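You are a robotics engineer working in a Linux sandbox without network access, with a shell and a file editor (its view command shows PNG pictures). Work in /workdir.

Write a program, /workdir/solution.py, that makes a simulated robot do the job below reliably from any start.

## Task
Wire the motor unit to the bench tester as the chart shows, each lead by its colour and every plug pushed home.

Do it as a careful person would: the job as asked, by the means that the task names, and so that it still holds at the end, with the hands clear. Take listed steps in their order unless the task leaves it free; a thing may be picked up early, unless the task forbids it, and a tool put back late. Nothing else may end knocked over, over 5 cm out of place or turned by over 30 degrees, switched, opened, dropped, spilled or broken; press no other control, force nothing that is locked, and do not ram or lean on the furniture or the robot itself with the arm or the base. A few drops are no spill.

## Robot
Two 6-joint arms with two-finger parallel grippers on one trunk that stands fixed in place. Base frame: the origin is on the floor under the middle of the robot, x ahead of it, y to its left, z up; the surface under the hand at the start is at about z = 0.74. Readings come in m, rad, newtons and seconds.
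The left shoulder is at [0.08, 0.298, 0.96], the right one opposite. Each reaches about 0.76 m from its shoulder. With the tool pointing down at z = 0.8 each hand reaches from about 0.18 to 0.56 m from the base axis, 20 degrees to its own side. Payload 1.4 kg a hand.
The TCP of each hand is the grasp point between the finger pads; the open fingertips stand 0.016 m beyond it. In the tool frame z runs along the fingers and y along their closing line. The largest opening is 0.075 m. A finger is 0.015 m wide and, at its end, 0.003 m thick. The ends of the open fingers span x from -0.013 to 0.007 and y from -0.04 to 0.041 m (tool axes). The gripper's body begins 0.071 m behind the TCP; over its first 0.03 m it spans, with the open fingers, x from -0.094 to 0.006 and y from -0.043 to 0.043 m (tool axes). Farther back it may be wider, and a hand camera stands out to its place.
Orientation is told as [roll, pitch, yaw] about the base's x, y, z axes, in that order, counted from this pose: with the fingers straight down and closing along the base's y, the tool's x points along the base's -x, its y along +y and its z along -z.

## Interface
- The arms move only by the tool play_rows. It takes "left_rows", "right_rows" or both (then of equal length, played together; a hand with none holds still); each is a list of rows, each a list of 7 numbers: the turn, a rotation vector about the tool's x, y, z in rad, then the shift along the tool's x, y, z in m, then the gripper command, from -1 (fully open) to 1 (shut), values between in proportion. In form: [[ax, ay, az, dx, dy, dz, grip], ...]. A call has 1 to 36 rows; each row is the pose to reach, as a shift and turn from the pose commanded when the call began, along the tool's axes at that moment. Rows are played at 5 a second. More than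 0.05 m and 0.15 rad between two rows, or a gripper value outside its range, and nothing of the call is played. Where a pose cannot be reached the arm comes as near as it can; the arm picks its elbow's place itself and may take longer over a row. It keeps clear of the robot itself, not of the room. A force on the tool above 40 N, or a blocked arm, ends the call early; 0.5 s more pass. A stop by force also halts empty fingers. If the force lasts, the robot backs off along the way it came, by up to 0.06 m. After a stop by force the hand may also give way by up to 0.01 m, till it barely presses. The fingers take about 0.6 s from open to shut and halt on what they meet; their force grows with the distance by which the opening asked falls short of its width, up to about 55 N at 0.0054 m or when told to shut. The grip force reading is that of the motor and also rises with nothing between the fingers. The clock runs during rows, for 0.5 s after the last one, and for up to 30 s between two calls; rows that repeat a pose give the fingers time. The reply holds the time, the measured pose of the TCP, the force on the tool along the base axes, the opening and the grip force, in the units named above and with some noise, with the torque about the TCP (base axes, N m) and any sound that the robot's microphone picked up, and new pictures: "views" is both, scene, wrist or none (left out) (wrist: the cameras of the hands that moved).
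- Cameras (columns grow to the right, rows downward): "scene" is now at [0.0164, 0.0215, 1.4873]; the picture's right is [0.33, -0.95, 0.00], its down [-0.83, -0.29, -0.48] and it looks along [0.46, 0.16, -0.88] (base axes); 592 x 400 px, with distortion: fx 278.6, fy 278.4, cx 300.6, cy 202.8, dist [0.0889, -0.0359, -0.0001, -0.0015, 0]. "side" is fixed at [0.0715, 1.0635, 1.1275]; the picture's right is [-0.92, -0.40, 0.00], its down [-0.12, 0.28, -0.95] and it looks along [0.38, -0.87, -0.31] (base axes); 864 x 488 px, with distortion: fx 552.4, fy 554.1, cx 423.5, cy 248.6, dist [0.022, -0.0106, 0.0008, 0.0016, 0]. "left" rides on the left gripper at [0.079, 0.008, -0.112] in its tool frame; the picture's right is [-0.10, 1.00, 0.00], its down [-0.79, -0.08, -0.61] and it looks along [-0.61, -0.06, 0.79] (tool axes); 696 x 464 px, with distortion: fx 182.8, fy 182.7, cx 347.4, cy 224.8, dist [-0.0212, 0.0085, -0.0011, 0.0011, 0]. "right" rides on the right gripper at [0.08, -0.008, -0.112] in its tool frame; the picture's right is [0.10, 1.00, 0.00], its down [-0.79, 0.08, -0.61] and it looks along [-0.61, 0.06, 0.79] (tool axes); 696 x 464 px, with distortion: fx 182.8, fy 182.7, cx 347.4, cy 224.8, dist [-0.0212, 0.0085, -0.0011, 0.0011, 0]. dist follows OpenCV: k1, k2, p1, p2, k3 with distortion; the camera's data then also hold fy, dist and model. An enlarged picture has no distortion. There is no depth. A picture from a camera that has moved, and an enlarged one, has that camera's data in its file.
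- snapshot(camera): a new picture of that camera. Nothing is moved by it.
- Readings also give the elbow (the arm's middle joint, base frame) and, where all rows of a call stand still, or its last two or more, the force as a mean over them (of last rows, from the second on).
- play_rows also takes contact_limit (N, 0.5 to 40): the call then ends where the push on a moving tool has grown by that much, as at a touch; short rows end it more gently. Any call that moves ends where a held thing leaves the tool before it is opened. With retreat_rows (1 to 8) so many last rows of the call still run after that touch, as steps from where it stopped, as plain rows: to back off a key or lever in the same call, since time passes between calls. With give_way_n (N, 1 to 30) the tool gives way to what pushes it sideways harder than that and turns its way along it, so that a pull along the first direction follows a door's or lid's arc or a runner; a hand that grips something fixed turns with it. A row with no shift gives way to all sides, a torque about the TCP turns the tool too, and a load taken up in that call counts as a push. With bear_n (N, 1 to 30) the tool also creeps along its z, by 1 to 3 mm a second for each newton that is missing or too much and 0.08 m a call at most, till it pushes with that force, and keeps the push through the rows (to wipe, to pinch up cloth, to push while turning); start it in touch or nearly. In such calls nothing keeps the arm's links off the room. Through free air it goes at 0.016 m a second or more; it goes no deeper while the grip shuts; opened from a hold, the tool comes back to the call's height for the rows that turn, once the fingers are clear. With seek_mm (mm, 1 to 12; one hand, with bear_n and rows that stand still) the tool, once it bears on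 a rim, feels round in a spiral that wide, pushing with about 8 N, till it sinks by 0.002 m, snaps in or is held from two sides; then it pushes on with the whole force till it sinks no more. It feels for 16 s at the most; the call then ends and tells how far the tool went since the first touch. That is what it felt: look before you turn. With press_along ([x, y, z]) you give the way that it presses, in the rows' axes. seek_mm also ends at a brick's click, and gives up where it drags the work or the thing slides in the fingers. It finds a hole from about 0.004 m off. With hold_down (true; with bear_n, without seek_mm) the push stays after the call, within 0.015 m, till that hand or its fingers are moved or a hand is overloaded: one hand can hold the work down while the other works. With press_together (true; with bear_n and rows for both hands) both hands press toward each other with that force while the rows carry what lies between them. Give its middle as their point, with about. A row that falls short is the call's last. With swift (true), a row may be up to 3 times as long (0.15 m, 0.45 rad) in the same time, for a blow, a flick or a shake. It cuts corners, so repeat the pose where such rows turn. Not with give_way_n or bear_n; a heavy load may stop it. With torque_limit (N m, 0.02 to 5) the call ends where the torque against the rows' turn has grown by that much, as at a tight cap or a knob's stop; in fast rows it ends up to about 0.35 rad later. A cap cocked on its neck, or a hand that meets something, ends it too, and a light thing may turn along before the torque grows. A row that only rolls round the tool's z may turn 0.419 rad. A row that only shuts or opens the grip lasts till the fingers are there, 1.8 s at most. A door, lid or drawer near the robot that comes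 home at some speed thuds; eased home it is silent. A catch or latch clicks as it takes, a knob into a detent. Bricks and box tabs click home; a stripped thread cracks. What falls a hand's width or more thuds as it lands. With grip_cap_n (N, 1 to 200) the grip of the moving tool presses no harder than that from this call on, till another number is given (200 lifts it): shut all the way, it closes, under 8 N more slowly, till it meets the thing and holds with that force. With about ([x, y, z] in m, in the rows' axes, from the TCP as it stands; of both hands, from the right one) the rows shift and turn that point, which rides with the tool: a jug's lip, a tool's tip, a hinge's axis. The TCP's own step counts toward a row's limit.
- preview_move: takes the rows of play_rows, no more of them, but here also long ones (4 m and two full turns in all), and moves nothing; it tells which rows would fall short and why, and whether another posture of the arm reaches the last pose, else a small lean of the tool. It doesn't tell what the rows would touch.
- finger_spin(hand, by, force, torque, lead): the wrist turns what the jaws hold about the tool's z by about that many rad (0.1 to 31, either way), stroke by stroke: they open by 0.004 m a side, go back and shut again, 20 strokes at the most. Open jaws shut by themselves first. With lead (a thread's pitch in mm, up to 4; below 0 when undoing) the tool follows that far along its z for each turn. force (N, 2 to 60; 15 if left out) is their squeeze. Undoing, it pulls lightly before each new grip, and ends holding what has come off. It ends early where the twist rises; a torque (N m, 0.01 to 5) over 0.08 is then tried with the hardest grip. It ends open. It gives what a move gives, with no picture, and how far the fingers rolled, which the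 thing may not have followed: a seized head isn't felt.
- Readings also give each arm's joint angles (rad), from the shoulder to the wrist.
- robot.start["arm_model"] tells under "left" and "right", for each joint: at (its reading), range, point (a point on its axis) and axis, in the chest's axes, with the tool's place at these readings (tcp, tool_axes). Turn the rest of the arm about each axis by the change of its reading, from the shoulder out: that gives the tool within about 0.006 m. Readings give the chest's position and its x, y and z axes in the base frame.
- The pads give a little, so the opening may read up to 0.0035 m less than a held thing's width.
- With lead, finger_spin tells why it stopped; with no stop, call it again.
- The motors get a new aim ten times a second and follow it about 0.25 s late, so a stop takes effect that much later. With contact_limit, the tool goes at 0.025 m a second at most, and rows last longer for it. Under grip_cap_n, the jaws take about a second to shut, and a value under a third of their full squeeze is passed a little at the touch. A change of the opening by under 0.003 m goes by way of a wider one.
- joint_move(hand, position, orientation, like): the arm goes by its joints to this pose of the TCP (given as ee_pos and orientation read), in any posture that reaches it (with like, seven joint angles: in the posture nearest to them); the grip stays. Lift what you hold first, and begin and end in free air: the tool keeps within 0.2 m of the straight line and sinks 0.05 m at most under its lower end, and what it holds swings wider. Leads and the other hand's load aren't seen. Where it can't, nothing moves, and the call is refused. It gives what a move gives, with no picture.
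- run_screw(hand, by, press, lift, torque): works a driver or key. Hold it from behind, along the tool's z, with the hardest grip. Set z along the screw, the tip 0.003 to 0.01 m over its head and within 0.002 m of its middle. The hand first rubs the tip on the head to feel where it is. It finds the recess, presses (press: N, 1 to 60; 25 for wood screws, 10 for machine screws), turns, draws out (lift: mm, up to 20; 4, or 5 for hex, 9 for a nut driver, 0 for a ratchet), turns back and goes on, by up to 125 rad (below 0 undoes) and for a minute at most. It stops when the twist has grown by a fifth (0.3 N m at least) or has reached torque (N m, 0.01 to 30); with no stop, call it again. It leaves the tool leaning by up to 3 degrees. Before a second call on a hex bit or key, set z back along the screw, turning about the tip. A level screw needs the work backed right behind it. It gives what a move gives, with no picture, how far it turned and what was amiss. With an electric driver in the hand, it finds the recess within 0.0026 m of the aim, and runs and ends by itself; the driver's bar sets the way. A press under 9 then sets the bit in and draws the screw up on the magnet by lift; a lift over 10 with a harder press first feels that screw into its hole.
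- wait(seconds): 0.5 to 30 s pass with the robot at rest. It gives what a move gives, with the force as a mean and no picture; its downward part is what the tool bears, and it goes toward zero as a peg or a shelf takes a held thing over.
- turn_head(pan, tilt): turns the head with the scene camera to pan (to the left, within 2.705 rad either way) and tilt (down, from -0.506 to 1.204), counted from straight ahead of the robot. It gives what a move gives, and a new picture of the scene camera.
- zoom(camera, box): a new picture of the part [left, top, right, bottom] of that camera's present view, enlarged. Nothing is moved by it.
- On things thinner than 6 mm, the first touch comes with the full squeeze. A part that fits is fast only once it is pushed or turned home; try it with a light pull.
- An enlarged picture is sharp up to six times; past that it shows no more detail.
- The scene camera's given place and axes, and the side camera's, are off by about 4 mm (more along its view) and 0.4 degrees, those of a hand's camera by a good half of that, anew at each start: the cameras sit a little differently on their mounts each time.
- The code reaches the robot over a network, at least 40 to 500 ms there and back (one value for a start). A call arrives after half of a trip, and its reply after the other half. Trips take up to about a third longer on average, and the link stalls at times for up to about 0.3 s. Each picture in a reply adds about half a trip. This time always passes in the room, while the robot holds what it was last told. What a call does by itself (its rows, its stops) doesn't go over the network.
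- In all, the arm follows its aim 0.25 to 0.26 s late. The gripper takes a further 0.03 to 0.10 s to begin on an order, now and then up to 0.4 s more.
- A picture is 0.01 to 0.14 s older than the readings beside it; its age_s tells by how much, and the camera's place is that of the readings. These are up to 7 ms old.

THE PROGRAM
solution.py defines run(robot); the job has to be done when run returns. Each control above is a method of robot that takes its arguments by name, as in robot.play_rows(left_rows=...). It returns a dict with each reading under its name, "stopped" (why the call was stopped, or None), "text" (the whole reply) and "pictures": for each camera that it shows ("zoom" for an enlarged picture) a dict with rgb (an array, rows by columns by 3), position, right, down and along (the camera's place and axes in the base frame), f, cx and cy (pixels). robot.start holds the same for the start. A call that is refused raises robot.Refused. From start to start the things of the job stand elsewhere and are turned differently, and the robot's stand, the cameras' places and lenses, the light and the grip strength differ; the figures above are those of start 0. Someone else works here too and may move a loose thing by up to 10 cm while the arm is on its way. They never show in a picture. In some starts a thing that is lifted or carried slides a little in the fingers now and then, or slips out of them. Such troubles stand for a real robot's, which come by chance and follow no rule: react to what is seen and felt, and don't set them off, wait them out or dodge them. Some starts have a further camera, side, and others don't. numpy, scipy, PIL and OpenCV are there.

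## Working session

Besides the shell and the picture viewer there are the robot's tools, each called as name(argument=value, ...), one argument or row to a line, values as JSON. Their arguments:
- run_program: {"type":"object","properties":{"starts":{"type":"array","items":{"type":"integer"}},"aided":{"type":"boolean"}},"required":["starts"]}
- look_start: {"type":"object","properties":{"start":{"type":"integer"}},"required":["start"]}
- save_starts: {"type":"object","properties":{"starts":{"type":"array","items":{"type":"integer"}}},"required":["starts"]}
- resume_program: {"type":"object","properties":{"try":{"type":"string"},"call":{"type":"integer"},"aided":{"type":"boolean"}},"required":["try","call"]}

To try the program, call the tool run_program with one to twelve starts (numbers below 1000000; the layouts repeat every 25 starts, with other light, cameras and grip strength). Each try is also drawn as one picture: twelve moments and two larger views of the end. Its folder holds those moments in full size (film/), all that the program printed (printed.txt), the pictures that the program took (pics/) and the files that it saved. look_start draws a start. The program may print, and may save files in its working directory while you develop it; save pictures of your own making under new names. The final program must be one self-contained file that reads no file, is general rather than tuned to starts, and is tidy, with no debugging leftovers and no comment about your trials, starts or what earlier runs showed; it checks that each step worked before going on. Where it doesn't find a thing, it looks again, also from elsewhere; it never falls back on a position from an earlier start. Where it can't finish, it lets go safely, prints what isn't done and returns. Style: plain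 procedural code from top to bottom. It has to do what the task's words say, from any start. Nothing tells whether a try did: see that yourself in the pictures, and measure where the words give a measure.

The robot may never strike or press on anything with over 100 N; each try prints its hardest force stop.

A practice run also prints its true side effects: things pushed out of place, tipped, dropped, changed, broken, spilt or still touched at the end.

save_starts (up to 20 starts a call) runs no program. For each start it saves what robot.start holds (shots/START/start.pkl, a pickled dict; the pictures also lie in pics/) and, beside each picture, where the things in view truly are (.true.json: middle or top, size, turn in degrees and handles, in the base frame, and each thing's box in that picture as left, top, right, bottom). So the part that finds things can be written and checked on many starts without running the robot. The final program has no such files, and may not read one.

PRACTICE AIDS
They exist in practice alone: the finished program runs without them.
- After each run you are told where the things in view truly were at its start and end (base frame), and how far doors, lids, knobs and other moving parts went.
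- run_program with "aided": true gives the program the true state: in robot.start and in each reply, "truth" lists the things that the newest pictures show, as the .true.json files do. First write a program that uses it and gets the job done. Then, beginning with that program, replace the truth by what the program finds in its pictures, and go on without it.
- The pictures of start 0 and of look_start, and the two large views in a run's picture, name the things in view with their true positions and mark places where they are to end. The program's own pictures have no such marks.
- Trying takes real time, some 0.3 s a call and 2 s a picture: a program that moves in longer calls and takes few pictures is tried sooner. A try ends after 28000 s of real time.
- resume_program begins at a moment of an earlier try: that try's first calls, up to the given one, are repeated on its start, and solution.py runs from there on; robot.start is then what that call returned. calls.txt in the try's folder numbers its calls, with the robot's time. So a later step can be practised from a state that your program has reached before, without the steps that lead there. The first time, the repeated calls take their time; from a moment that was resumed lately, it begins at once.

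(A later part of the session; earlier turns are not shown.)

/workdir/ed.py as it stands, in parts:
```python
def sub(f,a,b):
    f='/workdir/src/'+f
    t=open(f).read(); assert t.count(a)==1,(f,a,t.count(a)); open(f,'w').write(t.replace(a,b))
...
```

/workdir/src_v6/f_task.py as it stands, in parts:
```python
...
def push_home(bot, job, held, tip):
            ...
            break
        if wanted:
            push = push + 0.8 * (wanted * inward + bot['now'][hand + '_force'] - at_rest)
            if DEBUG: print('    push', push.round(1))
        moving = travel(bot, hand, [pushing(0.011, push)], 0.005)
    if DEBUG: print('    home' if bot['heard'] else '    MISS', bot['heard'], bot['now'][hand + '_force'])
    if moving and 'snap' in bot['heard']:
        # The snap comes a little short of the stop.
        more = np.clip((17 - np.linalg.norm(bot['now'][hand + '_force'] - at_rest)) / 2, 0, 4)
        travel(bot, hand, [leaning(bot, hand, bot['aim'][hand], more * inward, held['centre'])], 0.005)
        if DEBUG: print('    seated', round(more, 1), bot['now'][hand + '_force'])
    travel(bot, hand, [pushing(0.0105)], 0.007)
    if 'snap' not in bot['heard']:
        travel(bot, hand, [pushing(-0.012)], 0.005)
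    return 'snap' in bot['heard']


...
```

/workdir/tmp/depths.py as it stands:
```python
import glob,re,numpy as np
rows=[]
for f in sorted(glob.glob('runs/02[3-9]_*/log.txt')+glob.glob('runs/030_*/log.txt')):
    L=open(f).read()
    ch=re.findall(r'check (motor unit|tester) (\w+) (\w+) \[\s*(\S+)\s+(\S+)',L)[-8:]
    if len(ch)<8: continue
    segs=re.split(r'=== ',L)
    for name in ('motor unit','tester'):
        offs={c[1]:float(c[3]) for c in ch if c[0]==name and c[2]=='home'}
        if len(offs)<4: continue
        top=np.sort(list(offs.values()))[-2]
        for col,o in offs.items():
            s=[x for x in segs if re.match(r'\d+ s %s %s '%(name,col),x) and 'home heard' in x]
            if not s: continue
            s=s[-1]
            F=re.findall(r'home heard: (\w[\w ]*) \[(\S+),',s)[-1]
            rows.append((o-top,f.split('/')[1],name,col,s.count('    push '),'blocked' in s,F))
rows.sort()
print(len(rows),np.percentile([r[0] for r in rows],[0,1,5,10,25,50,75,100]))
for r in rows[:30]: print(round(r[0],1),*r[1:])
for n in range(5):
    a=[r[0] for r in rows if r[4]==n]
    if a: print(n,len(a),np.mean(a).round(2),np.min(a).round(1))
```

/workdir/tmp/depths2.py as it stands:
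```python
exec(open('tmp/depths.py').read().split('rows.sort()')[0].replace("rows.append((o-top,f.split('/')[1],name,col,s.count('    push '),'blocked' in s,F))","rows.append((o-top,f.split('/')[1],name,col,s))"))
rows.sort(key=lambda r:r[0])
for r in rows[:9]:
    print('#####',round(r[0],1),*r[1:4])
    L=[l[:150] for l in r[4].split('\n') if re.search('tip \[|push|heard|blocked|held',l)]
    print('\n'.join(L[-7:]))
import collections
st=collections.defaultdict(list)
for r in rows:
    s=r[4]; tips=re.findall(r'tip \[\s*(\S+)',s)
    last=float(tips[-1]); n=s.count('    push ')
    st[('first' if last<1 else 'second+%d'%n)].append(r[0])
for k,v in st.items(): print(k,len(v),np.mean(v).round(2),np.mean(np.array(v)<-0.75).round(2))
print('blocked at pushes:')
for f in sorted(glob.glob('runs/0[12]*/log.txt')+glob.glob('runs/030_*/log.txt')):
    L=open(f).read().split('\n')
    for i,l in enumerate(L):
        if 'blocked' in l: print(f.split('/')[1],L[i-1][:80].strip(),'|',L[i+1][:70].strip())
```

```bash
cd /workdir && python3 summ.py 039; for s in 1016 1041 1091 1067 1141; do echo "--- $s"; grep -B5 -A3 -i 'force' runs/039_start$s/log.txt | cut -c1-200; done; grep -h 'check' runs/039_start1141/log.txt
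```

```text
039_start1005 <Tb 28s stopped*1> Tb5 Mb4 <Tg 123s Fz11> Mg5 Tg5 My4 Mr4 Tr4 <Ty 341s CLEAR short rehover> Ty4 | min 0.0 OK
039_start1016 <Mb 10s stopped*1> Tb4 Mb4 Mg4(154s stopped*1) Tg5 My5 Mr4(292s stopped*1) Tr4 <Ty 372s CLEAR LEAN> Ty3 | min 0.1 OK
039_start1041 <Mb 10s Fz10> Tb4 Mb4 <Mg 116s Fz11> <Tg 131s Fz11> Mg4 Tg5 My5 <Mr 268s stopped*1> Mr4 Tr4(334s stopped*1) <Ty 364s CLEAR LEAN Fz12 stopped*1> Ty4 | min 0.3 OK
039_start1042 <Mb 10s stopped*1> Tb4 Mb5 <Mg 120s stopped*1> Mg4 Tg5 <My 225s aside> My2(243s NOSNAP) <My 266s stopped*1> My12(283s MISS MISS) Mr3(368s NOSNAP fit0.51) Mr4 Tr4 <Ty 494s CLEAR LEAN short> Ty4 | min 0.5 OK
039_start1066 Tb4 Mb4 Mg4 Tg5 My3 Mr5 Tr1(280s room*1 NOSNAP) Tr5 <Ty 342s CLEAR LEAN w0.0137> Ty4 | min 0.2 OK
039_start1067 <Mb 8s Fz11> Tb4 Mb8(68s MISS) Mg4 Tg5(169s fit0.59) <My 202s aside> My4(219s stopped*1) <Mr 247s w0.0142> Mr2(262s NOSNAP fit0.54) <Mr 281s stopped*1> Mr1(295s stopped*1 NOSNAP fit0.52) Mr2(326s NOSNAP fit0.53) Mr2(361s stopped*1 NOSNAP fit0.56) Tr4 <Ty 423s CLEAR short> Ty4 <Mr 493s CLEAR w0.0023 stopped*1> Mr5 | min 0.1 OK
039_start1091 <Mb 10s stopped*1> <Tb 36s stopped*1> Tb4 Mb4 Mg4 Tg5 My5(249s stopped*1) <Mr 285s stopped*1> Mr5 Tr2(356s stopped*1 room*1 NOSNAP fit0.42) Tr4 <Ty 432s CLEAR LEAN w0.0136 Fz12> Ty4 | min 0.6 OK
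039_start1141 <Mb 9s stopped*1> <Tb 25s stopped*1> Tb6 Mb5 <Mg 105s stopped*1> <Tg 118s stopped*1> Mg4(132s stopped*1) Tg8(159s fit0.44) My4 Mr6 Tr4 <Ty 335s CLEAR LEAN> <Ty 362s stopped*1> Ty4(375s stopped*1) | min -1.1 OK
039_start1142 <Mb 9s stopped*1> Tb4 Mb4 Mg5 Tg5 <My 246s aside> My0(267s stopped*1 NOSNAP) My4 <Mr 332s CLEAR w0.0019> Mr4 Tr4 <Ty 478s CLEAR> Ty4 | min 0.5 OK
039_start1143 <Tb 33s stopped*1> Tb4 Mb4 <Tg 134s stopped*1> Mg4 Tg5 My4 Mr4 Tr4 <Ty 374s CLEAR> <Ty 405s stopped*1> Ty4 | min 0.2 OK
039_start2013 Tb5 Mb4 Mg8(135s stopped*1) Tg5 My6(222s stopped*1) Mr8 Tr5 Ty7 | min -0.4 OK
039_start2019 <Mb 10s w0.0311> <Mb 41s w0.0311> <Mb 66s CLEAR> Tb4 <Mb 147s stopped*1> Mb4 <Mg 198s w0.0304> <Mg 222s stopped*1> Mg5 Tg4 My4 Mr5 Tr4 <Ty 483s CLEAR> Ty4 | min 0.1 OK
--- 1016
  ! 16 preview_move left hand would fall short: row 1, 2, 3, 4, 5, 6, 7, 8, 9, 10, 11, 12, 13 (row 1: the arm would meet the robot's body; short by 0.103 m and 0.175 rad; no clear posture reaches the 
  grasp is left [0.279 0.75  0.    0.001 0.   ]
  #20   hover [12.9  7.6 -4.1] 0.0
  #23   tips [-0.8  3.7 -1.9] [-1.3  1.4  3.8] 
  grasp [  3.6   2.7 -18.9] [64.4  0.2] fit 0.8 F [-1.9, -0.4, 2.5]
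  ! 24 play_rows stopped in row 9 (left hand): the force on the tool changed by as much as was asked; the commanded pose now lies on the row's line, as far along as the tool got
  #25   grasp [-0.1  1.6 -1.7] [64.4  0.2] fit 0.76 F [-0.9, -2.0, 4.7]
  width 0.0126 59.6 [0.2, -0.2, 0.2] 
  #27 found tester blue [ 0.243  -0.353   0.7475] -61.0 clutter 0.0
--
  #99       face 55 of 63 239
      held [ 0.2 -0.4 13.3] [-47.2   0.1] fit 0.83 F [-12.1, -1.2, 5.1]
    tip [ 5.4 -0.   0.1] [ 0.3 -0.6]
  ! 100 play_rows heard: snap
    home heard: snap [-13.7, 0.5, 0.2]
  ! 101 play_rows stopped in row 5 (left hand): the force on the tool passed its limit at 40 N (the readings are from after the stop); the commanded pose is now the measured one
    seated 3.1 [-2.2, -1.3, 3.9]
=== 185 s tester green try 1 carry
  #107       face 66 of 74 171
--
  #167       face 54 of 63 239
      held [ 0.1 -0.2 13.7] [-47.9   0.3] fit 0.8 F [-14.6, -0.4, 7.1]
    tip [3.9 0.6 0.3] [-0.6 -0.4]
  ! 168 play_rows heard: snap
    home heard: snap [-14.1, 0.0, 3.4]
  ! 169 play_rows stopped in row 4 (left hand): the force on the tool passed its limit at 40 N (the readings are from after the stop); the commanded pose is now the measured one
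    seated 2.6 [-1.2, 1.0, 3.9]
  #174 found tester red [ 0.377  -0.3028  0.7475] -69.0 clutter 0.0
=== 322 s tester red try 1  right [ 0.377  -0.3028  0.7475]
--- 1041
  grasp is left [0.    0.75  0.    0.001 0.   ]
  #155   hover [16.5 -5.3  1.8] 0.0
  #158   tips [ 0.3 -0.4 -0.1] [-1.3 -3.4  1.7] 
  grasp [  4.2   1.3 -21.6] [63.8  0.3] fit 0.82 F [-3.5, -0.1, 2.5]
  #160   grasp [ 1.5  4.3 -2. ] [64.   0.4] fit 0.8 F [0.1, -0.7, 2.7]
  ! 161 play_rows stopped in row 3 (left hand): the force on the tool changed by as much as was asked; the commanded pose now lies on the row's line, as far along as the tool got
  #162   grasp [ 0.8  3.5 -1.4] [64.   0.4] fit 0.82 F [-3.0, -2.6, 5.0]
  width 0.0126 60.0 [2.8, 0.5, 0.3] 
=== 286 s motor unit red try 1 carry
--
  #196       face 87 of 94 171
      held [ 0.8 -0.6 13. ] [-46.5  -0.1] fit 0.85 F [-6.8, -1.0, 1.6]
    tip [5.1 0.2 0.1] [0.4 0.1]
  ! 197 play_rows heard: snap
    home heard: snap [-11.3, -0.7, -3.4]
  ! 198 play_rows stopped in row 6 (right hand): the force on the tool passed its limit at 40 N (the readings are from after the stop); the commanded pose is now the measured one
    seated 3.8 [-1.6, 1.6, 3.2]
  #203 found tester yellow [ 0.4164 -0.2412  0.7474] -72.0 clutter 0.0
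=== 364 s tester yellow try 1  right [ 0.4164 -0.2412  0.7474]
--
  #210   tips [-0.1  0.3  0.9] [ 0.2  1.4 -2.1] 
  grasp [  2.4   0.3 -22.6] [-72.7   0.5] fit 0.8 F [-1.5, 0.7, 2.2]
  #212   grasp [-0.6 -0.3 -2.9] [-72.8   0.4] fit 0.83 F [-1.4, 0.5, 11.6]
  width 0.0134 60.4 [-2.1, -0.1, 8.9] 
  lay at [ 0.3516 -0.3636  0.7475] -40.0 1.0
  ! 216 play_rows stopped in row 9 (right hand): the force on the tool changed by as much as was asked; the commanded pose now lies on the row's line, as far along as the tool got
  #220 found tester yellow [ 0.3525 -0.3664  0.7474] -55.0 clutter 0.0
=== 394 s tester yellow try 2  right [ 0.3525 -0.3664  0.7474]
  grasp is right [0.    0.75  0.    0.001 0.   ]
--- 1091
  ! 16 preview_move left hand would fall short: row 1, 2, 3, 4, 5, 6, 7, 8, 9, 10, 11, 12, 13 (row 1: the arm would meet the robot's body; short by 0.095 m and 0.175 rad; no clear posture reaches the 
  grasp is left [0.279 0.75  0.    0.001 0.   ]
  #20   hover [ 8.8 -1.7 -3.9] 0.0
  #23   tips [ 0.2 -1.3 -3.1] [ 3.  -0.5  1.4] 
  grasp [  8.3   4.7 -20.3] [64.2  0.2] fit 0.82 F [-0.7, -0.8, 1.9]
  ! 24 play_rows stopped in row 11 (left hand): the force on the tool changed by as much as was asked; the commanded pose now lies on the row's line, as far along as the tool got
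  #25   grasp [ 0.7  3.  -1.3] [64.4  0.2] fit 0.78 F [-1.7, -1.4, 6.0]
  width 0.0124 60.5 [-1.1, -0.1, -0.1] 
  #27 found tester blue [ 0.2485 -0.3469  0.7476] -60.0 clutter 0.0
--
  ! 31 preview_move right hand would fall short: row 1, 2, 3, 4, 5, 6, 7, 8, 9, 10, 11, 12, 13 (row 1: the arm would meet the robot's body; short by 0.146 m and 0.297 rad; no clear posture reaches the
  grasp is right [-0.279  0.75   0.     0.001  0.   ]
  #35   hover [-2.3 -2.2 -0.2] 0.0
  #38   tips [0. 0. 0.] [0. 0. 0.] 
  grasp [  0.4   0.8 -23.7] [-60.   -0.1] fit 0.85 F [-1.4, 1.0, 1.8]
  ! 39 play_rows stopped in row 11 (right hand): the force on the tool changed by as much as was asked; the commanded pose now lies on the row's line, as far along as the tool got
  #40   grasp [ 0.4  1.3 -1.4] [-60.1  -0.1] fit 0.79 F [0.2, 2.7, 4.0]
  width 0.0124 60.2 [1.0, 2.7, -0.3] 
=== 55 s tester blue try 1 carry
--
  #142       face 57 of 70 242
      held [-5.2 -0.4 17.9] [-49.5  -0.4] fit 0.81 F [-8.5, 0.6, 7.1]
    tip [ 5.9 -0.1 -0.1] [-0.5 -0.7]
  ! 143 play_rows heard: snap
    home heard: snap [-8.2, 0.1, -0.2]
  ! 144 play_rows stopped in row 6 (left hand): the force on the tool passed its limit at 40 N (the readings are from after the stop); the commanded pose is now the measured one
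    seated 4.0 [0.6, -1.1, 3.7]
  #149 found motor unit red [0.3801 0.4445 0.7475] 62.0 clutter 0.0
=== 285 s motor unit red try 1  left [0.3801 0.4445 0.7475]
  gaps [47. 47. 45. 45. 45. 39. 37. 31. 11.]
  grasp is left [0.    0.75  0.    0.001 0.   ]
  #153   hover [11.5  2.3  0.8] 0.0
  #156   tips [0.2 0.1 0. ] [2.9 0.1 1. ] 
  grasp [  6.2   4.8 -21.9] [64.1  0.4] fit 0.86 F [-1.6, -0.6, 1.6]
  ! 157 play_rows stopped in row 11 (left hand): the force on the tool changed by as much as was asked; the commanded pose now lies on the row's line, as far along as the tool got
  #158   grasp [ 1.4  1.4 -1.9] [64.1  0.5] fit 0.78 F [0.3, -2.9, 5.3]
  width 0.0128 60.6 [-0.4, -0.8, 0.6] 
=== 303 s motor unit red try 1 carry
--
    tip [-22.3  -1.8   2. ] [-0.   1.7]
  #190       face 84 of 87 177
      held [ 4.8  0.3 18.8] [-74.6  -0.5] fit 0.62 F [-2.8, -0.1, 1.8]
    tip [-10.9   0.6   9. ] [-1.3 26.7]
    room 0.0
  ! 193 play_rows stopped in row 8 (right hand): the force on the tool changed by as much as was asked; the commanded pose now lies on the row's line, as far along as the tool got
  #197 found tester red [ 0.3858 -0.301   0.7476] -67.0 clutter 0.0
=== 381 s tester red try 2  right [ 0.3858 -0.301   0.7476]
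  gaps [41. 41. 40. 37. 37. 37. 36. 16.  0.]
--- 1067
  #145       face 83 of 94 243
      held [-5.3 -0.2 18.6] [-44.4   0. ] fit 0.68 F [-13.1, 3.4, 5.2]
    tip [ 5.7 -0.1 -0.1] [-0.3 -0.2]
  ! 146 play_rows heard: snap
    home heard: snap [-10.9, 0.8, 1.4]
  ! 147 play_rows stopped in row 6 (left hand): the force on the tool passed its limit at 40 N (the readings are from after the stop); the commanded pose is now the measured one
    seated 4.0 [-1.6, -1.1, 4.1]
  #152 found motor unit red [0.5466 0.3523 0.7475] 39.0 clutter 0.0
=== 247 s motor unit red try 1  left [0.5466 0.3523 0.7475]
--
  gaps [6. 3. 0. 0. 0. 0. 0. 0. 0.]
  grasp is left [-0.559  0.75   0.     0.001  0.   ]
  #177   hover [ -8.6  -6.1 -11.9] 0.0
  #180   tips [0. 0. 0.] [ 1.8 -1.2  0.1] 
  grasp [  5.3  -5.7 -22.1] [31.1 -2.5] fit 0.83 F [-1.5, -0.1, 1.8]
  ! 181 play_rows stopped in row 10 (left hand): the force on the tool changed by as much as was asked; the commanded pose now lies on the row's line, as far along as the tool got
  #182   grasp [ 2.  -2.2 -0.4] [31.2 -2.3] fit 0.69 F [-3.2, -0.5, 3.4]
  width 0.0128 56.2 [-2.2, 2.1, 2.6] 
=== 295 s motor unit red try 2 carry
  #185       face 50 of 59 243
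      held [-7.   0.4 21.6] [-45.3   2.4] fit 0.52 F [-2.8, -0.1, 0.7]
    tip [-16.5   0.3  -4. ] [ 1.9 -1.8]
  ! 188 play_rows stopped in row 8 (left hand): the force on the tool changed by as much as was asked; the commanded pose now lies on the row's line, as far along as the tool got
  #192 found motor unit red [0.5509 0.3748 0.7475] 26.0 clutter 0.0
=== 312 s motor unit red try 3  left [0.5509 0.3748 0.7475]
  gaps [10.  6.  3.  0.  0.  0.  0.  0.  0.]
--
      held [-7.5  0.5 18.9] [-45.    2.6] fit 0.56 F [-3.8, -0.1, 1.4]
    tip [-19.3   2.7   1.1] [ 2.2 -1.7]
  #227       face 47 of 55 243
      held [-9.8  0.1 22. ] [-48.4   2.2] fit 0.61 F [-8.5, 0.0, 5.6]
    tip [0.8 0.3 0.3] [0.6 3. ]
  ! 230 play_rows stopped in row 8 (left hand): the force on the tool changed by as much as was asked; the commanded pose now lies on the row's line, as far along as the tool got
  #234 found tester red [ 0.4746 -0.2939  0.7476] -54.0 clutter 0.0
=== 382 s tester red try 1  right [ 0.4746 -0.2939  0.7476]
  grasp is right [0.    0.75  0.    0.001 0.   ]
--
  gaps [33. 21. 12.  0.  0.]
  grasp is left [ 0.     0.75   0.    -0.034  0.   ]
  #309   hover [ -9.1  -1.2 -10. ] 0.0
  #312   tips [ 0.6  0.1 -0.2] [ 1.5 -1.5  0.7] 
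  grasp [  5.1  -5.9 -23.9] [39.2 -2. ] fit 0.86 F [-3.9, -0.2, 1.9]
  ! 313 play_rows stopped in row 11 (left hand): the force on the tool changed by as much as was asked; the commanded pose now lies on the row's line, as far along as the tool got
  #314   grasp [ 1.2 -2.5 -2.3] [39.3 -1.9] fit 0.84 F [-0.9, -1.5, 3.4]
  #316   pinch [0.6, -0.6, 0.2] 0.0
  width 0.0023 55.7 [0.6, -0.6, 0.2] 
--- 1141
  ! 16 preview_move left hand would fall short: row 1, 2, 3, 4, 5, 6, 7, 8, 9, 10, 11, 12, 13 (row 1: the arm would meet the robot's body; short by 0.099 m and 0.175 rad; no clear posture reaches the 
  grasp is left [0.279 0.75  0.    0.001 0.   ]
  #20   hover [-2.4  2.3  0.3] 0.0
  #23   tips [-2.3 -6.4  2.9] [ 2.9  1.1 -6.7] 
  grasp [ 12.9   4.6 -25.3] [64.2  0.5] fit 0.79 F [-0.4, 0.6, -1.3]
  ! 24 play_rows stopped in row 13 (left hand): the force on the tool changed by as much as was asked; the commanded pose now lies on the row's line, as far along as the tool got
  #25   grasp [ 0.4  1.7 -1.7] [64.3  0.6] fit 0.76 F [-1.3, -3.4, 5.2]
  width 0.0124 60.4 [-0.1, -0.9, 0.7] 
  #27 found tester blue [ 0.2533 -0.3564  0.7475] -61.0 clutter 0.0
--
  ! 31 preview_move right hand would fall short: row 1, 2, 3, 4, 5, 6, 7, 8, 9, 10, 11, 12, 13 (row 1: the arm would meet the robot's body; short by 0.135 m and 0.262 rad; no clear posture reaches the
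  grasp is right [-0.279  0.75   0.     0.001  0.   ]
  #35   hover [-9.4 -1.  -0.5] 0.0
  #38   tips [0. 0. 0.] [0. 0. 0.] 
  grasp [  3.3   0.9 -22.9] [-60.7   0.5] fit 0.81 F [-1.1, 0.9, 2.2]
  ! 39 play_rows stopped in row 10 (right hand): the force on the tool changed by as much as was asked; the commanded pose now lies on the row's line, as far along as the tool got
  #40   grasp [ 0.2  1.1 -0.5] [-60.9   0.6] fit 0.68 F [-0.2, 2.3, 4.3]
  width 0.0124 60.0 [-0.9, 1.1, 0.0] 
=== 38 s tester blue try 1 carry
--
=== 105 s motor unit green try 1  left [0.342  0.4336 0.7474]
  grasp is left [0.    0.75  0.    0.001 0.   ]
  #80   hover [ 3.2 12.6 -0.1] 0.0
  #83   tips [ 0.  -0.7 -0.1] [ 3.4  0.8 -7.1] 
  grasp [  6.9   4.5 -20.8] [64.1  0.7] fit 0.82 F [-2.0, -2.0, 0.9]
  ! 84 play_rows stopped in row 11 (left hand): the force on the tool changed by as much as was asked; the commanded pose now lies on the row's line, as far along as the tool got
  #85   grasp [-0.   1.3 -1.7] [64.   0.6] fit 0.8 F [-2.1, -2.3, 5.0]
  width 0.0124 60.0 [0.6, -0.3, 0.5] 
  #87 found tester green [ 0.3426 -0.3111  0.7474] -62.0 clutter 0.0
=== 118 s tester green try 1  right [ 0.3426 -0.3111  0.7474]
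  grasp is right [0.    0.75  0.    0.001 0.   ]
  #91   hover [-6.3 -3.9 -3.7] 0.0
  #94   tips [-1.6 -3.2  1.2] [-2.3 -2.9  0.6] 
  grasp [  1.8   5.2 -22.5] [-61.9   1.2] fit 0.79 F [-0.5, 0.7, 2.4]
  ! 95 play_rows stopped in row 11 (right hand): the force on the tool changed by as much as was asked; the commanded pose now lies on the row's line, as far along as the tool got
  #96   grasp [ 1.5  2.1 -2. ] [-62.    0.7] fit 0.79 F [0.7, 2.5, 4.0]
  width 0.0124 59.9 [-1.0, 0.1, -1.0] 
=== 132 s motor unit green try 1 carry
--
  #105       face 52 of 60 225
      held [ 0.2 -0.2 14.5] [-47.5   0.1] fit 0.77 F [-7.6, 0.4, 5.2]
    tip [ 5.6 -0.1 -0.1] [-0.6 -0.8]
  ! 106 play_rows heard: snap
    home heard: snap [-12.2, -0.3, 2.9]
  ! 107 play_rows stopped in row 6 (left hand): the force on the tool passed its limit at 40 N (the readings are from after the stop); the commanded pose is now the measured one
    seated 4.0 [-1.8, -0.3, 3.2]
=== 159 s tester green try 1 carry
  #113       face 88 of 94 173
--
=== 362 s tester yellow try 2  right [ 0.3692 -0.3727  0.7475]
  grasp is right [0.    0.75  0.    0.001 0.   ]
  #234   hover [-8.2  4.6 -4.1] 0.0
  #237   tips [0. 0. 0.] [-2.7 -2.6  0.6] 
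  grasp [  5.1   3.  -22.7] [-51.9  -0. ] fit 0.89 F [-0.7, 0.1, 2.3]
  ! 238 play_rows stopped in row 10 (right hand): the force on the tool changed by as much as was asked; the commanded pose now lies on the row's line, as far along as the tool got
  #239   grasp [ 1.7  1.8 -1.9] [-52.    0.4] fit 0.8 F [0.0, 2.4, 4.4]
  width 0.0124 60.3 [0.2, 0.1, 0.0] 
=== 375 s tester yellow try 2 carry
--
  #248       face 44 of 45 173
      held [-1.2 -0.4 15.7] [-46.8  -0. ] fit 0.78 F [-12.1, -2.1, 3.5]
    tip [ 6.3  0.1 -0.3] [ 0.8 -0.7]
  ! 249 play_rows heard: snap
    home heard: snap [-12.2, -1.1, -1.7]
  ! 250 play_rows stopped in row 5 (right hand): the force on the tool passed its limit at 40 N (the readings are from after the stop); the commanded pose is now the measured one
    seated 3.4 [-0.7, 0.9, 3.3]
  #255 check motor unit green home [0.4 0.2 0. ] 0.89
check motor unit yellow home [0.3 0.4 0. ] 0.9
  #255 check motor unit green home [0.4 0.2 0. ] 0.89
check motor unit yellow home [0.3 0.4 0. ] 0.9
check motor unit blue home [0.5 0.1 0. ] 0.9
check motor unit red home [ 0.1 -0.2  0. ] 0.86
  #256 check tester blue home [ 0.2 -0.2  0. ] 0.91
check tester green home [-1.1  0.1 -0. ] 0.89
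check tester red home [ 0.5 -0.1  0. ] 0.88
check tester yellow home [ 0.5 -0.3  0. ] 0.88
```

```bash
cd /workdir && grep -h -A1 'home heard' runs/039_*/log.txt | grep -v '^--' | paste - - | sed 's/home heard: snap//' | cut -c1-120 | awk '{print}' | head -120
```

```text
     [-15.3, -2.0, -2.0]	    seated 2.5 [-14.1, 0.0, 5.4]
     [-12.2, 0.1, -3.9]	    seated 3.5 [-25.8, 0.5, 7.0]
     [-16.1, 1.0, -2.7]	    seated 2.4 [-26.6, 3.3, 4.5]
     [-15.4, -2.4, -5.6]	    seated 0.0 [-15.0, -1.6, -4.8]
     [-18.1, 2.2, 1.0]	    seated 1.1 [-16.6, -0.3, 5.9]
     [-14.3, -1.1, -3.1]	    seated 2.4 [-25.8, -2.0, 6.4]
     [-18.4, -0.9, -0.3]	    seated 1.0 [-22.8, -1.9, 3.4]
     [-25.8, 0.9, 11.3]	    seated 0.0 [-25.2, 0.3, 10.9]
     [-20.4, -5.8, 2.8]	    seated 0.0 [-19.7, -5.2, 2.3]
     [-17.5, -1.7, -2.5]	    seated 1.0 [-21.3, -2.0, 2.6]
     [-13.7, 0.5, 0.2]	  ! 101 play_rows stopped in row 5 (left hand): the force on the tool passed its limit at 40 N (t
     [-16.6, -1.3, -0.2]	    seated 1.4 [-20.7, -3.4, 6.2]
     [-11.3, -0.5, -11.1]	    seated 1.2 [-14.9, 0.3, -3.8]
     [-14.1, 0.0, 3.4]	  ! 169 play_rows stopped in row 4 (left hand): the force on the tool passed its limit at 40 N (t
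     [-19.9, -2.5, 2.4]	    seated 0.0 [-20.3, -2.7, 2.2]
     [-9.2, 0.0, 6.7]	    seated 4.0 [-24.1, -2.8, 14.0]
     [-22.1, -4.6, 5.4]	    seated 0.0 [-20.9, -4.6, 5.4]
     [-19.0, -0.2, -2.8]	    seated 0.3 [-21.4, -1.9, 2.6]
     [-17.7, 0.4, 6.3]	    seated 1.0 [-22.6, 0.1, 6.9]
     [-14.6, -0.2, 1.5]	    seated 2.3 [-26.0, -4.7, 7.6]
     [-21.9, -2.5, 2.2]	    seated 0.0 [-21.7, -2.3, 3.4]
     [-22.7, -1.7, 5.8]	    seated 0.0 [-22.1, -1.1, 5.2]
     [-11.3, -0.7, -3.4]	  ! 198 play_rows stopped in row 6 (right hand): the force on the tool passed its limit at 40 N
     [-18.4, -1.1, 6.4]	    seated 0.8 [-23.9, -1.7, 7.1]
     [-17.7, -0.2, 0.7]	    seated 2.3 [-26.1, -2.0, 7.3]
     [-24.2, 0.8, 4.6]	    seated 0.0 [-23.8, 0.6, 6.2]
     [-24.8, 2.5, 5.4]	    seated 0.0 [-23.4, 3.0, 4.9]
     [-18.7, -2.3, 0.0]	    seated 0.6 [-24.3, -2.3, 2.9]
     [-14.4, 1.3, -1.2]	    seated 2.7 [-29.3, 1.7, 6.6]
     [-24.7, -0.8, 5.6]	    seated 0.0 [-24.8, -0.3, 5.9]
     [-25.5, -0.9, 7.6]	    seated 0.0 [-24.4, -1.0, 7.3]
     [-18.2, 0.9, 0.8]	    seated 1.7 [-28.2, 1.0, 10.1]
     [-10.9, -1.1, -2.3]	    seated 4.0 [-29.7, -6.3, 9.4]
     [-16.7, -1.5, -2.2]	    seated 0.9 [-20.4, -0.2, 5.2]
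     [-16.1, 0.1, 2.0]	    seated 2.1 [-20.7, -1.2, 11.8]
     [-12.5, 2.1, -6.9]	    seated 2.5 [-29.3, -2.6, 4.4]
     [-11.5, -0.2, -4.0]	    seated 3.1 [-31.7, 0.3, 11.9]
     [-14.0, -2.8, -4.9]	    seated 2.1 [-26.3, -3.9, 7.6]
     [-13.6, -1.6, -4.1]	    seated 2.4 [-26.8, -2.0, 6.3]
     [-15.1, -1.8, -3.8]	    seated 1.7 [-20.5, -1.8, 10.0]
     [-14.3, 1.5, 2.3]	    seated 2.7 [-29.7, -2.7, 8.2]
     [-23.3, 1.2, 3.1]	    seated 0.0 [-22.9, 1.3, 3.4]
     [-17.1, 1.7, -0.9]	    seated 2.1 [-28.8, 3.6, 8.6]
     [-17.8, 0.0, -1.0]	    seated 0.0 [-18.5, -0.2, -1.2]
     [-10.9, 0.8, 1.4]	  ! 147 play_rows stopped in row 6 (left hand): the force on the tool passed its limit at 40 N (t
     [-21.8, 1.0, 2.0]	    seated 0.4 [-17.8, 0.1, -0.5]
     [-23.6, -0.3, 2.3]	    seated 0.0 [-22.9, 0.8, 2.9]
     [-20.2, -0.1, 5.9]	    seated 0.0 [-20.2, -0.4, 6.3]
     [-11.2, -1.2, -3.0]	    seated 3.8 [-28.1, -5.7, 7.6]
     [-17.2, -1.1, -1.6]	    seated 1.6 [-30.4, -1.9, 11.7]
     [-14.2, 1.3, -2.7]	    seated 2.7 [-24.7, 1.7, 9.9]
     [-16.0, -0.6, 5.8]	    seated 1.8 [-20.1, -2.0, 9.0]
     [-8.2, 0.1, -0.2]	  ! 144 play_rows stopped in row 6 (left hand): the force on the tool passed its limit at 40 N (t
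     [-15.4, -0.8, -0.7]	    seated 2.6 [-30.0, -4.9, 10.8]
     [-19.5, -1.0, 0.8]	    seated 0.3 [-21.9, -3.7, 3.2]
     [-19.6, 1.1, 6.2]	    seated 0.1 [-23.7, -2.7, 5.1]
     [-12.2, -1.3, -11.9]	    seated 0.8 [-19.4, -8.1, -11.6]
     [-17.5, -1.1, -0.9]	    seated 1.4 [-29.2, -3.3, 10.4]
     [-12.2, -0.3, 2.9]	  ! 107 play_rows stopped in row 6 (left hand): the force on the tool passed its limit at 40 N (
     [-18.9, -3.7, -10.1]	    seated 0.0 [-19.0, -4.4, -9.3]
     [-10.8, -0.1, -2.8]	    seated 4.0 [-34.1, -0.4, 12.6]
     [-10.6, -0.1, -9.5]	    seated 1.7 [-25.3, -4.7, -0.7]
     [-17.9, -1.0, 3.4]	    seated 1.0 [-25.7, -2.7, 9.4]
     [-12.2, -1.1, -1.7]	  ! 250 play_rows stopped in row 5 (right hand): the force on the tool passed its limit at 40 N
     [-17.2, 0.6, 2.4]	    seated 1.6 [-23.1, -0.4, 5.8]
     [-18.9, -0.2, 1.3]	    seated 0.7 [-22.8, 0.6, 5.1]
     [-17.9, 3.3, -7.4]	    seated 0.2 [-18.2, 2.4, -5.8]
     [-18.2, 0.0, -3.8]	    seated 0.7 [-17.1, 1.0, -1.1]
     [-18.8, 2.5, 2.1]	    seated 1.4 [-25.1, 3.4, 6.6]
     [-15.7, 0.4, 1.8]	    seated 2.7 [-32.6, -0.4, 11.6]
     [-19.6, -1.1, 0.6]	    seated 0.2 [-16.8, 0.3, 1.9]
     [-13.8, 0.5, -2.6]	    seated 3.1 [-24.1, 2.0, 4.8]
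     [-21.1, -3.2, 3.9]	    seated 0.0 [-20.2, -2.7, 5.5]
     [-19.1, 1.3, 0.2]	    seated 0.4 [-20.2, -0.5, 0.5]
     [-16.3, 2.3, -2.7]	    seated 1.7 [-17.9, -0.7, 1.1]
     [-8.5, 2.4, -3.4]	    seated 4.0 [-32.5, -1.3, 12.1]
     [-16.9, 1.4, -1.7]	    seated 1.4 [-14.8, 0.1, 4.8]
     [-13.8, -0.2, -3.9]	    seated 2.6 [-22.2, -1.3, 6.8]
     [-15.0, -1.3, -0.2]	    seated 3.0 [-33.7, -2.9, 12.8]
     [-18.2, 0.4, 0.5]	    seated 0.6 [-21.3, -0.6, 2.5]
     [-12.4, 3.1, 0.3]	    seated 3.2 [-13.4, 6.7, 3.9]
     [-12.5, 0.4, -2.1]	    seated 3.6 [-24.8, -1.7, 6.6]
     [4.0, 0.2, -4.8]	=== 175 s tester green try 1 carry
     [-10.7, 1.4, -0.5]	    seated 4.0 [-21.6, -4.1, 3.7]
     [-6.3, 0.8, -13.9]	  ! 150 play_rows stopped in row 3 (left hand): the arm was blocked; the commanded pose is now t
     [-9.6, -2.6, -10.4]	    seated 1.8 [-26.4, -7.6, -5.0]
     [-10.1, 1.5, -1.6]	    seated 4.0 [-28.8, -6.3, 6.8]
     [-13.1, 0.4, -5.4]	    seated 2.6 [-28.0, -4.3, 1.1]
     [-15.4, -6.3, -3.1]	    seated 2.5 [-18.9, -4.5, 1.8]
     [-17.3, -2.6, 1.3]	    seated 1.6 [-19.7, -3.6, 2.5]
     [-20.8, -1.3, 1.6]	    seated 0.0 [-19.7, -1.2, 2.6]
     [-18.1, -5.1, -0.1]	    seated 1.1 [-20.8, -4.1, 2.6]
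     [-14.2, 0.1, -2.1]	    seated 3.0 [-23.3, 1.5, 7.4]
     [-7.7, 5.1, -4.7]	    seated 3.9 [-20.1, 2.5, 7.2]
     [-9.7, 1.0, -2.9]	    seated 4.0 [-20.2, -0.4, 8.1]
     [-15.0, -0.6, 2.4]	    seated 2.5 [-24.6, -3.4, 7.6]
```

```bash
cd /workdir && sed "s#glob.glob('runs/02\[3-9\]_\*/log.txt')+glob.glob('runs/030_\*/log.txt')#glob.glob('runs/039_*/log.txt')#; s/rows\[:30\]/rows[:8]/" tmp/depths.py > tmp/depths2.py && python3 tmp/depths2.py && python3 tmp/depths.py | head -1
python3 - <<'E'
exec(open('ed.py').read())
sub('f_task.py',"more = np.clip((17 - np.linalg.norm(bot['now'][hand + '_force'] - at_rest)) / 2, 0, 4)","more = np.clip((20 + (bot['now'][hand + '_force'] - at_rest) @ inward) / 4, 0, 2)")
E
grep -n "more = " src/f_task.py; ./build.sh
```

```text
96 [-1.6   -0.84  -0.325 -0.2   -0.1    0.     0.     0.2  ]
-1.6 039_start1141 tester green 2 False ('snap', '-18.9')
-0.8 039_start1005 tester green 0 False ('snap', '-15.4')
-0.7 039_start2013 motor unit red 2 False ('snap', '-9.6')
-0.4 039_start1067 motor unit yellow 0 False ('snap', '-10.9')
-0.4 039_start2019 tester blue 0 False ('snap', '-15.4')
-0.3 039_start1141 motor unit red 2 False ('snap', '-10.6')
-0.3 039_start1141 tester blue 1 False ('snap', '-12.2')
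-0.3 039_start2013 motor unit blue 0 False ('snap', '-12.5')
0 82 -0.04 -0.8
1 9 -0.12 -0.3
2 5 -0.48 -1.6
232 [-1.4   -1.238 -0.9   -0.59  -0.2    0.     0.     0.4  ]
358:        more = np.clip((20 + (bot['now'][hand + '_force'] - at_rest) @ inward) / 4, 0, 2)
1286 solution.py
```

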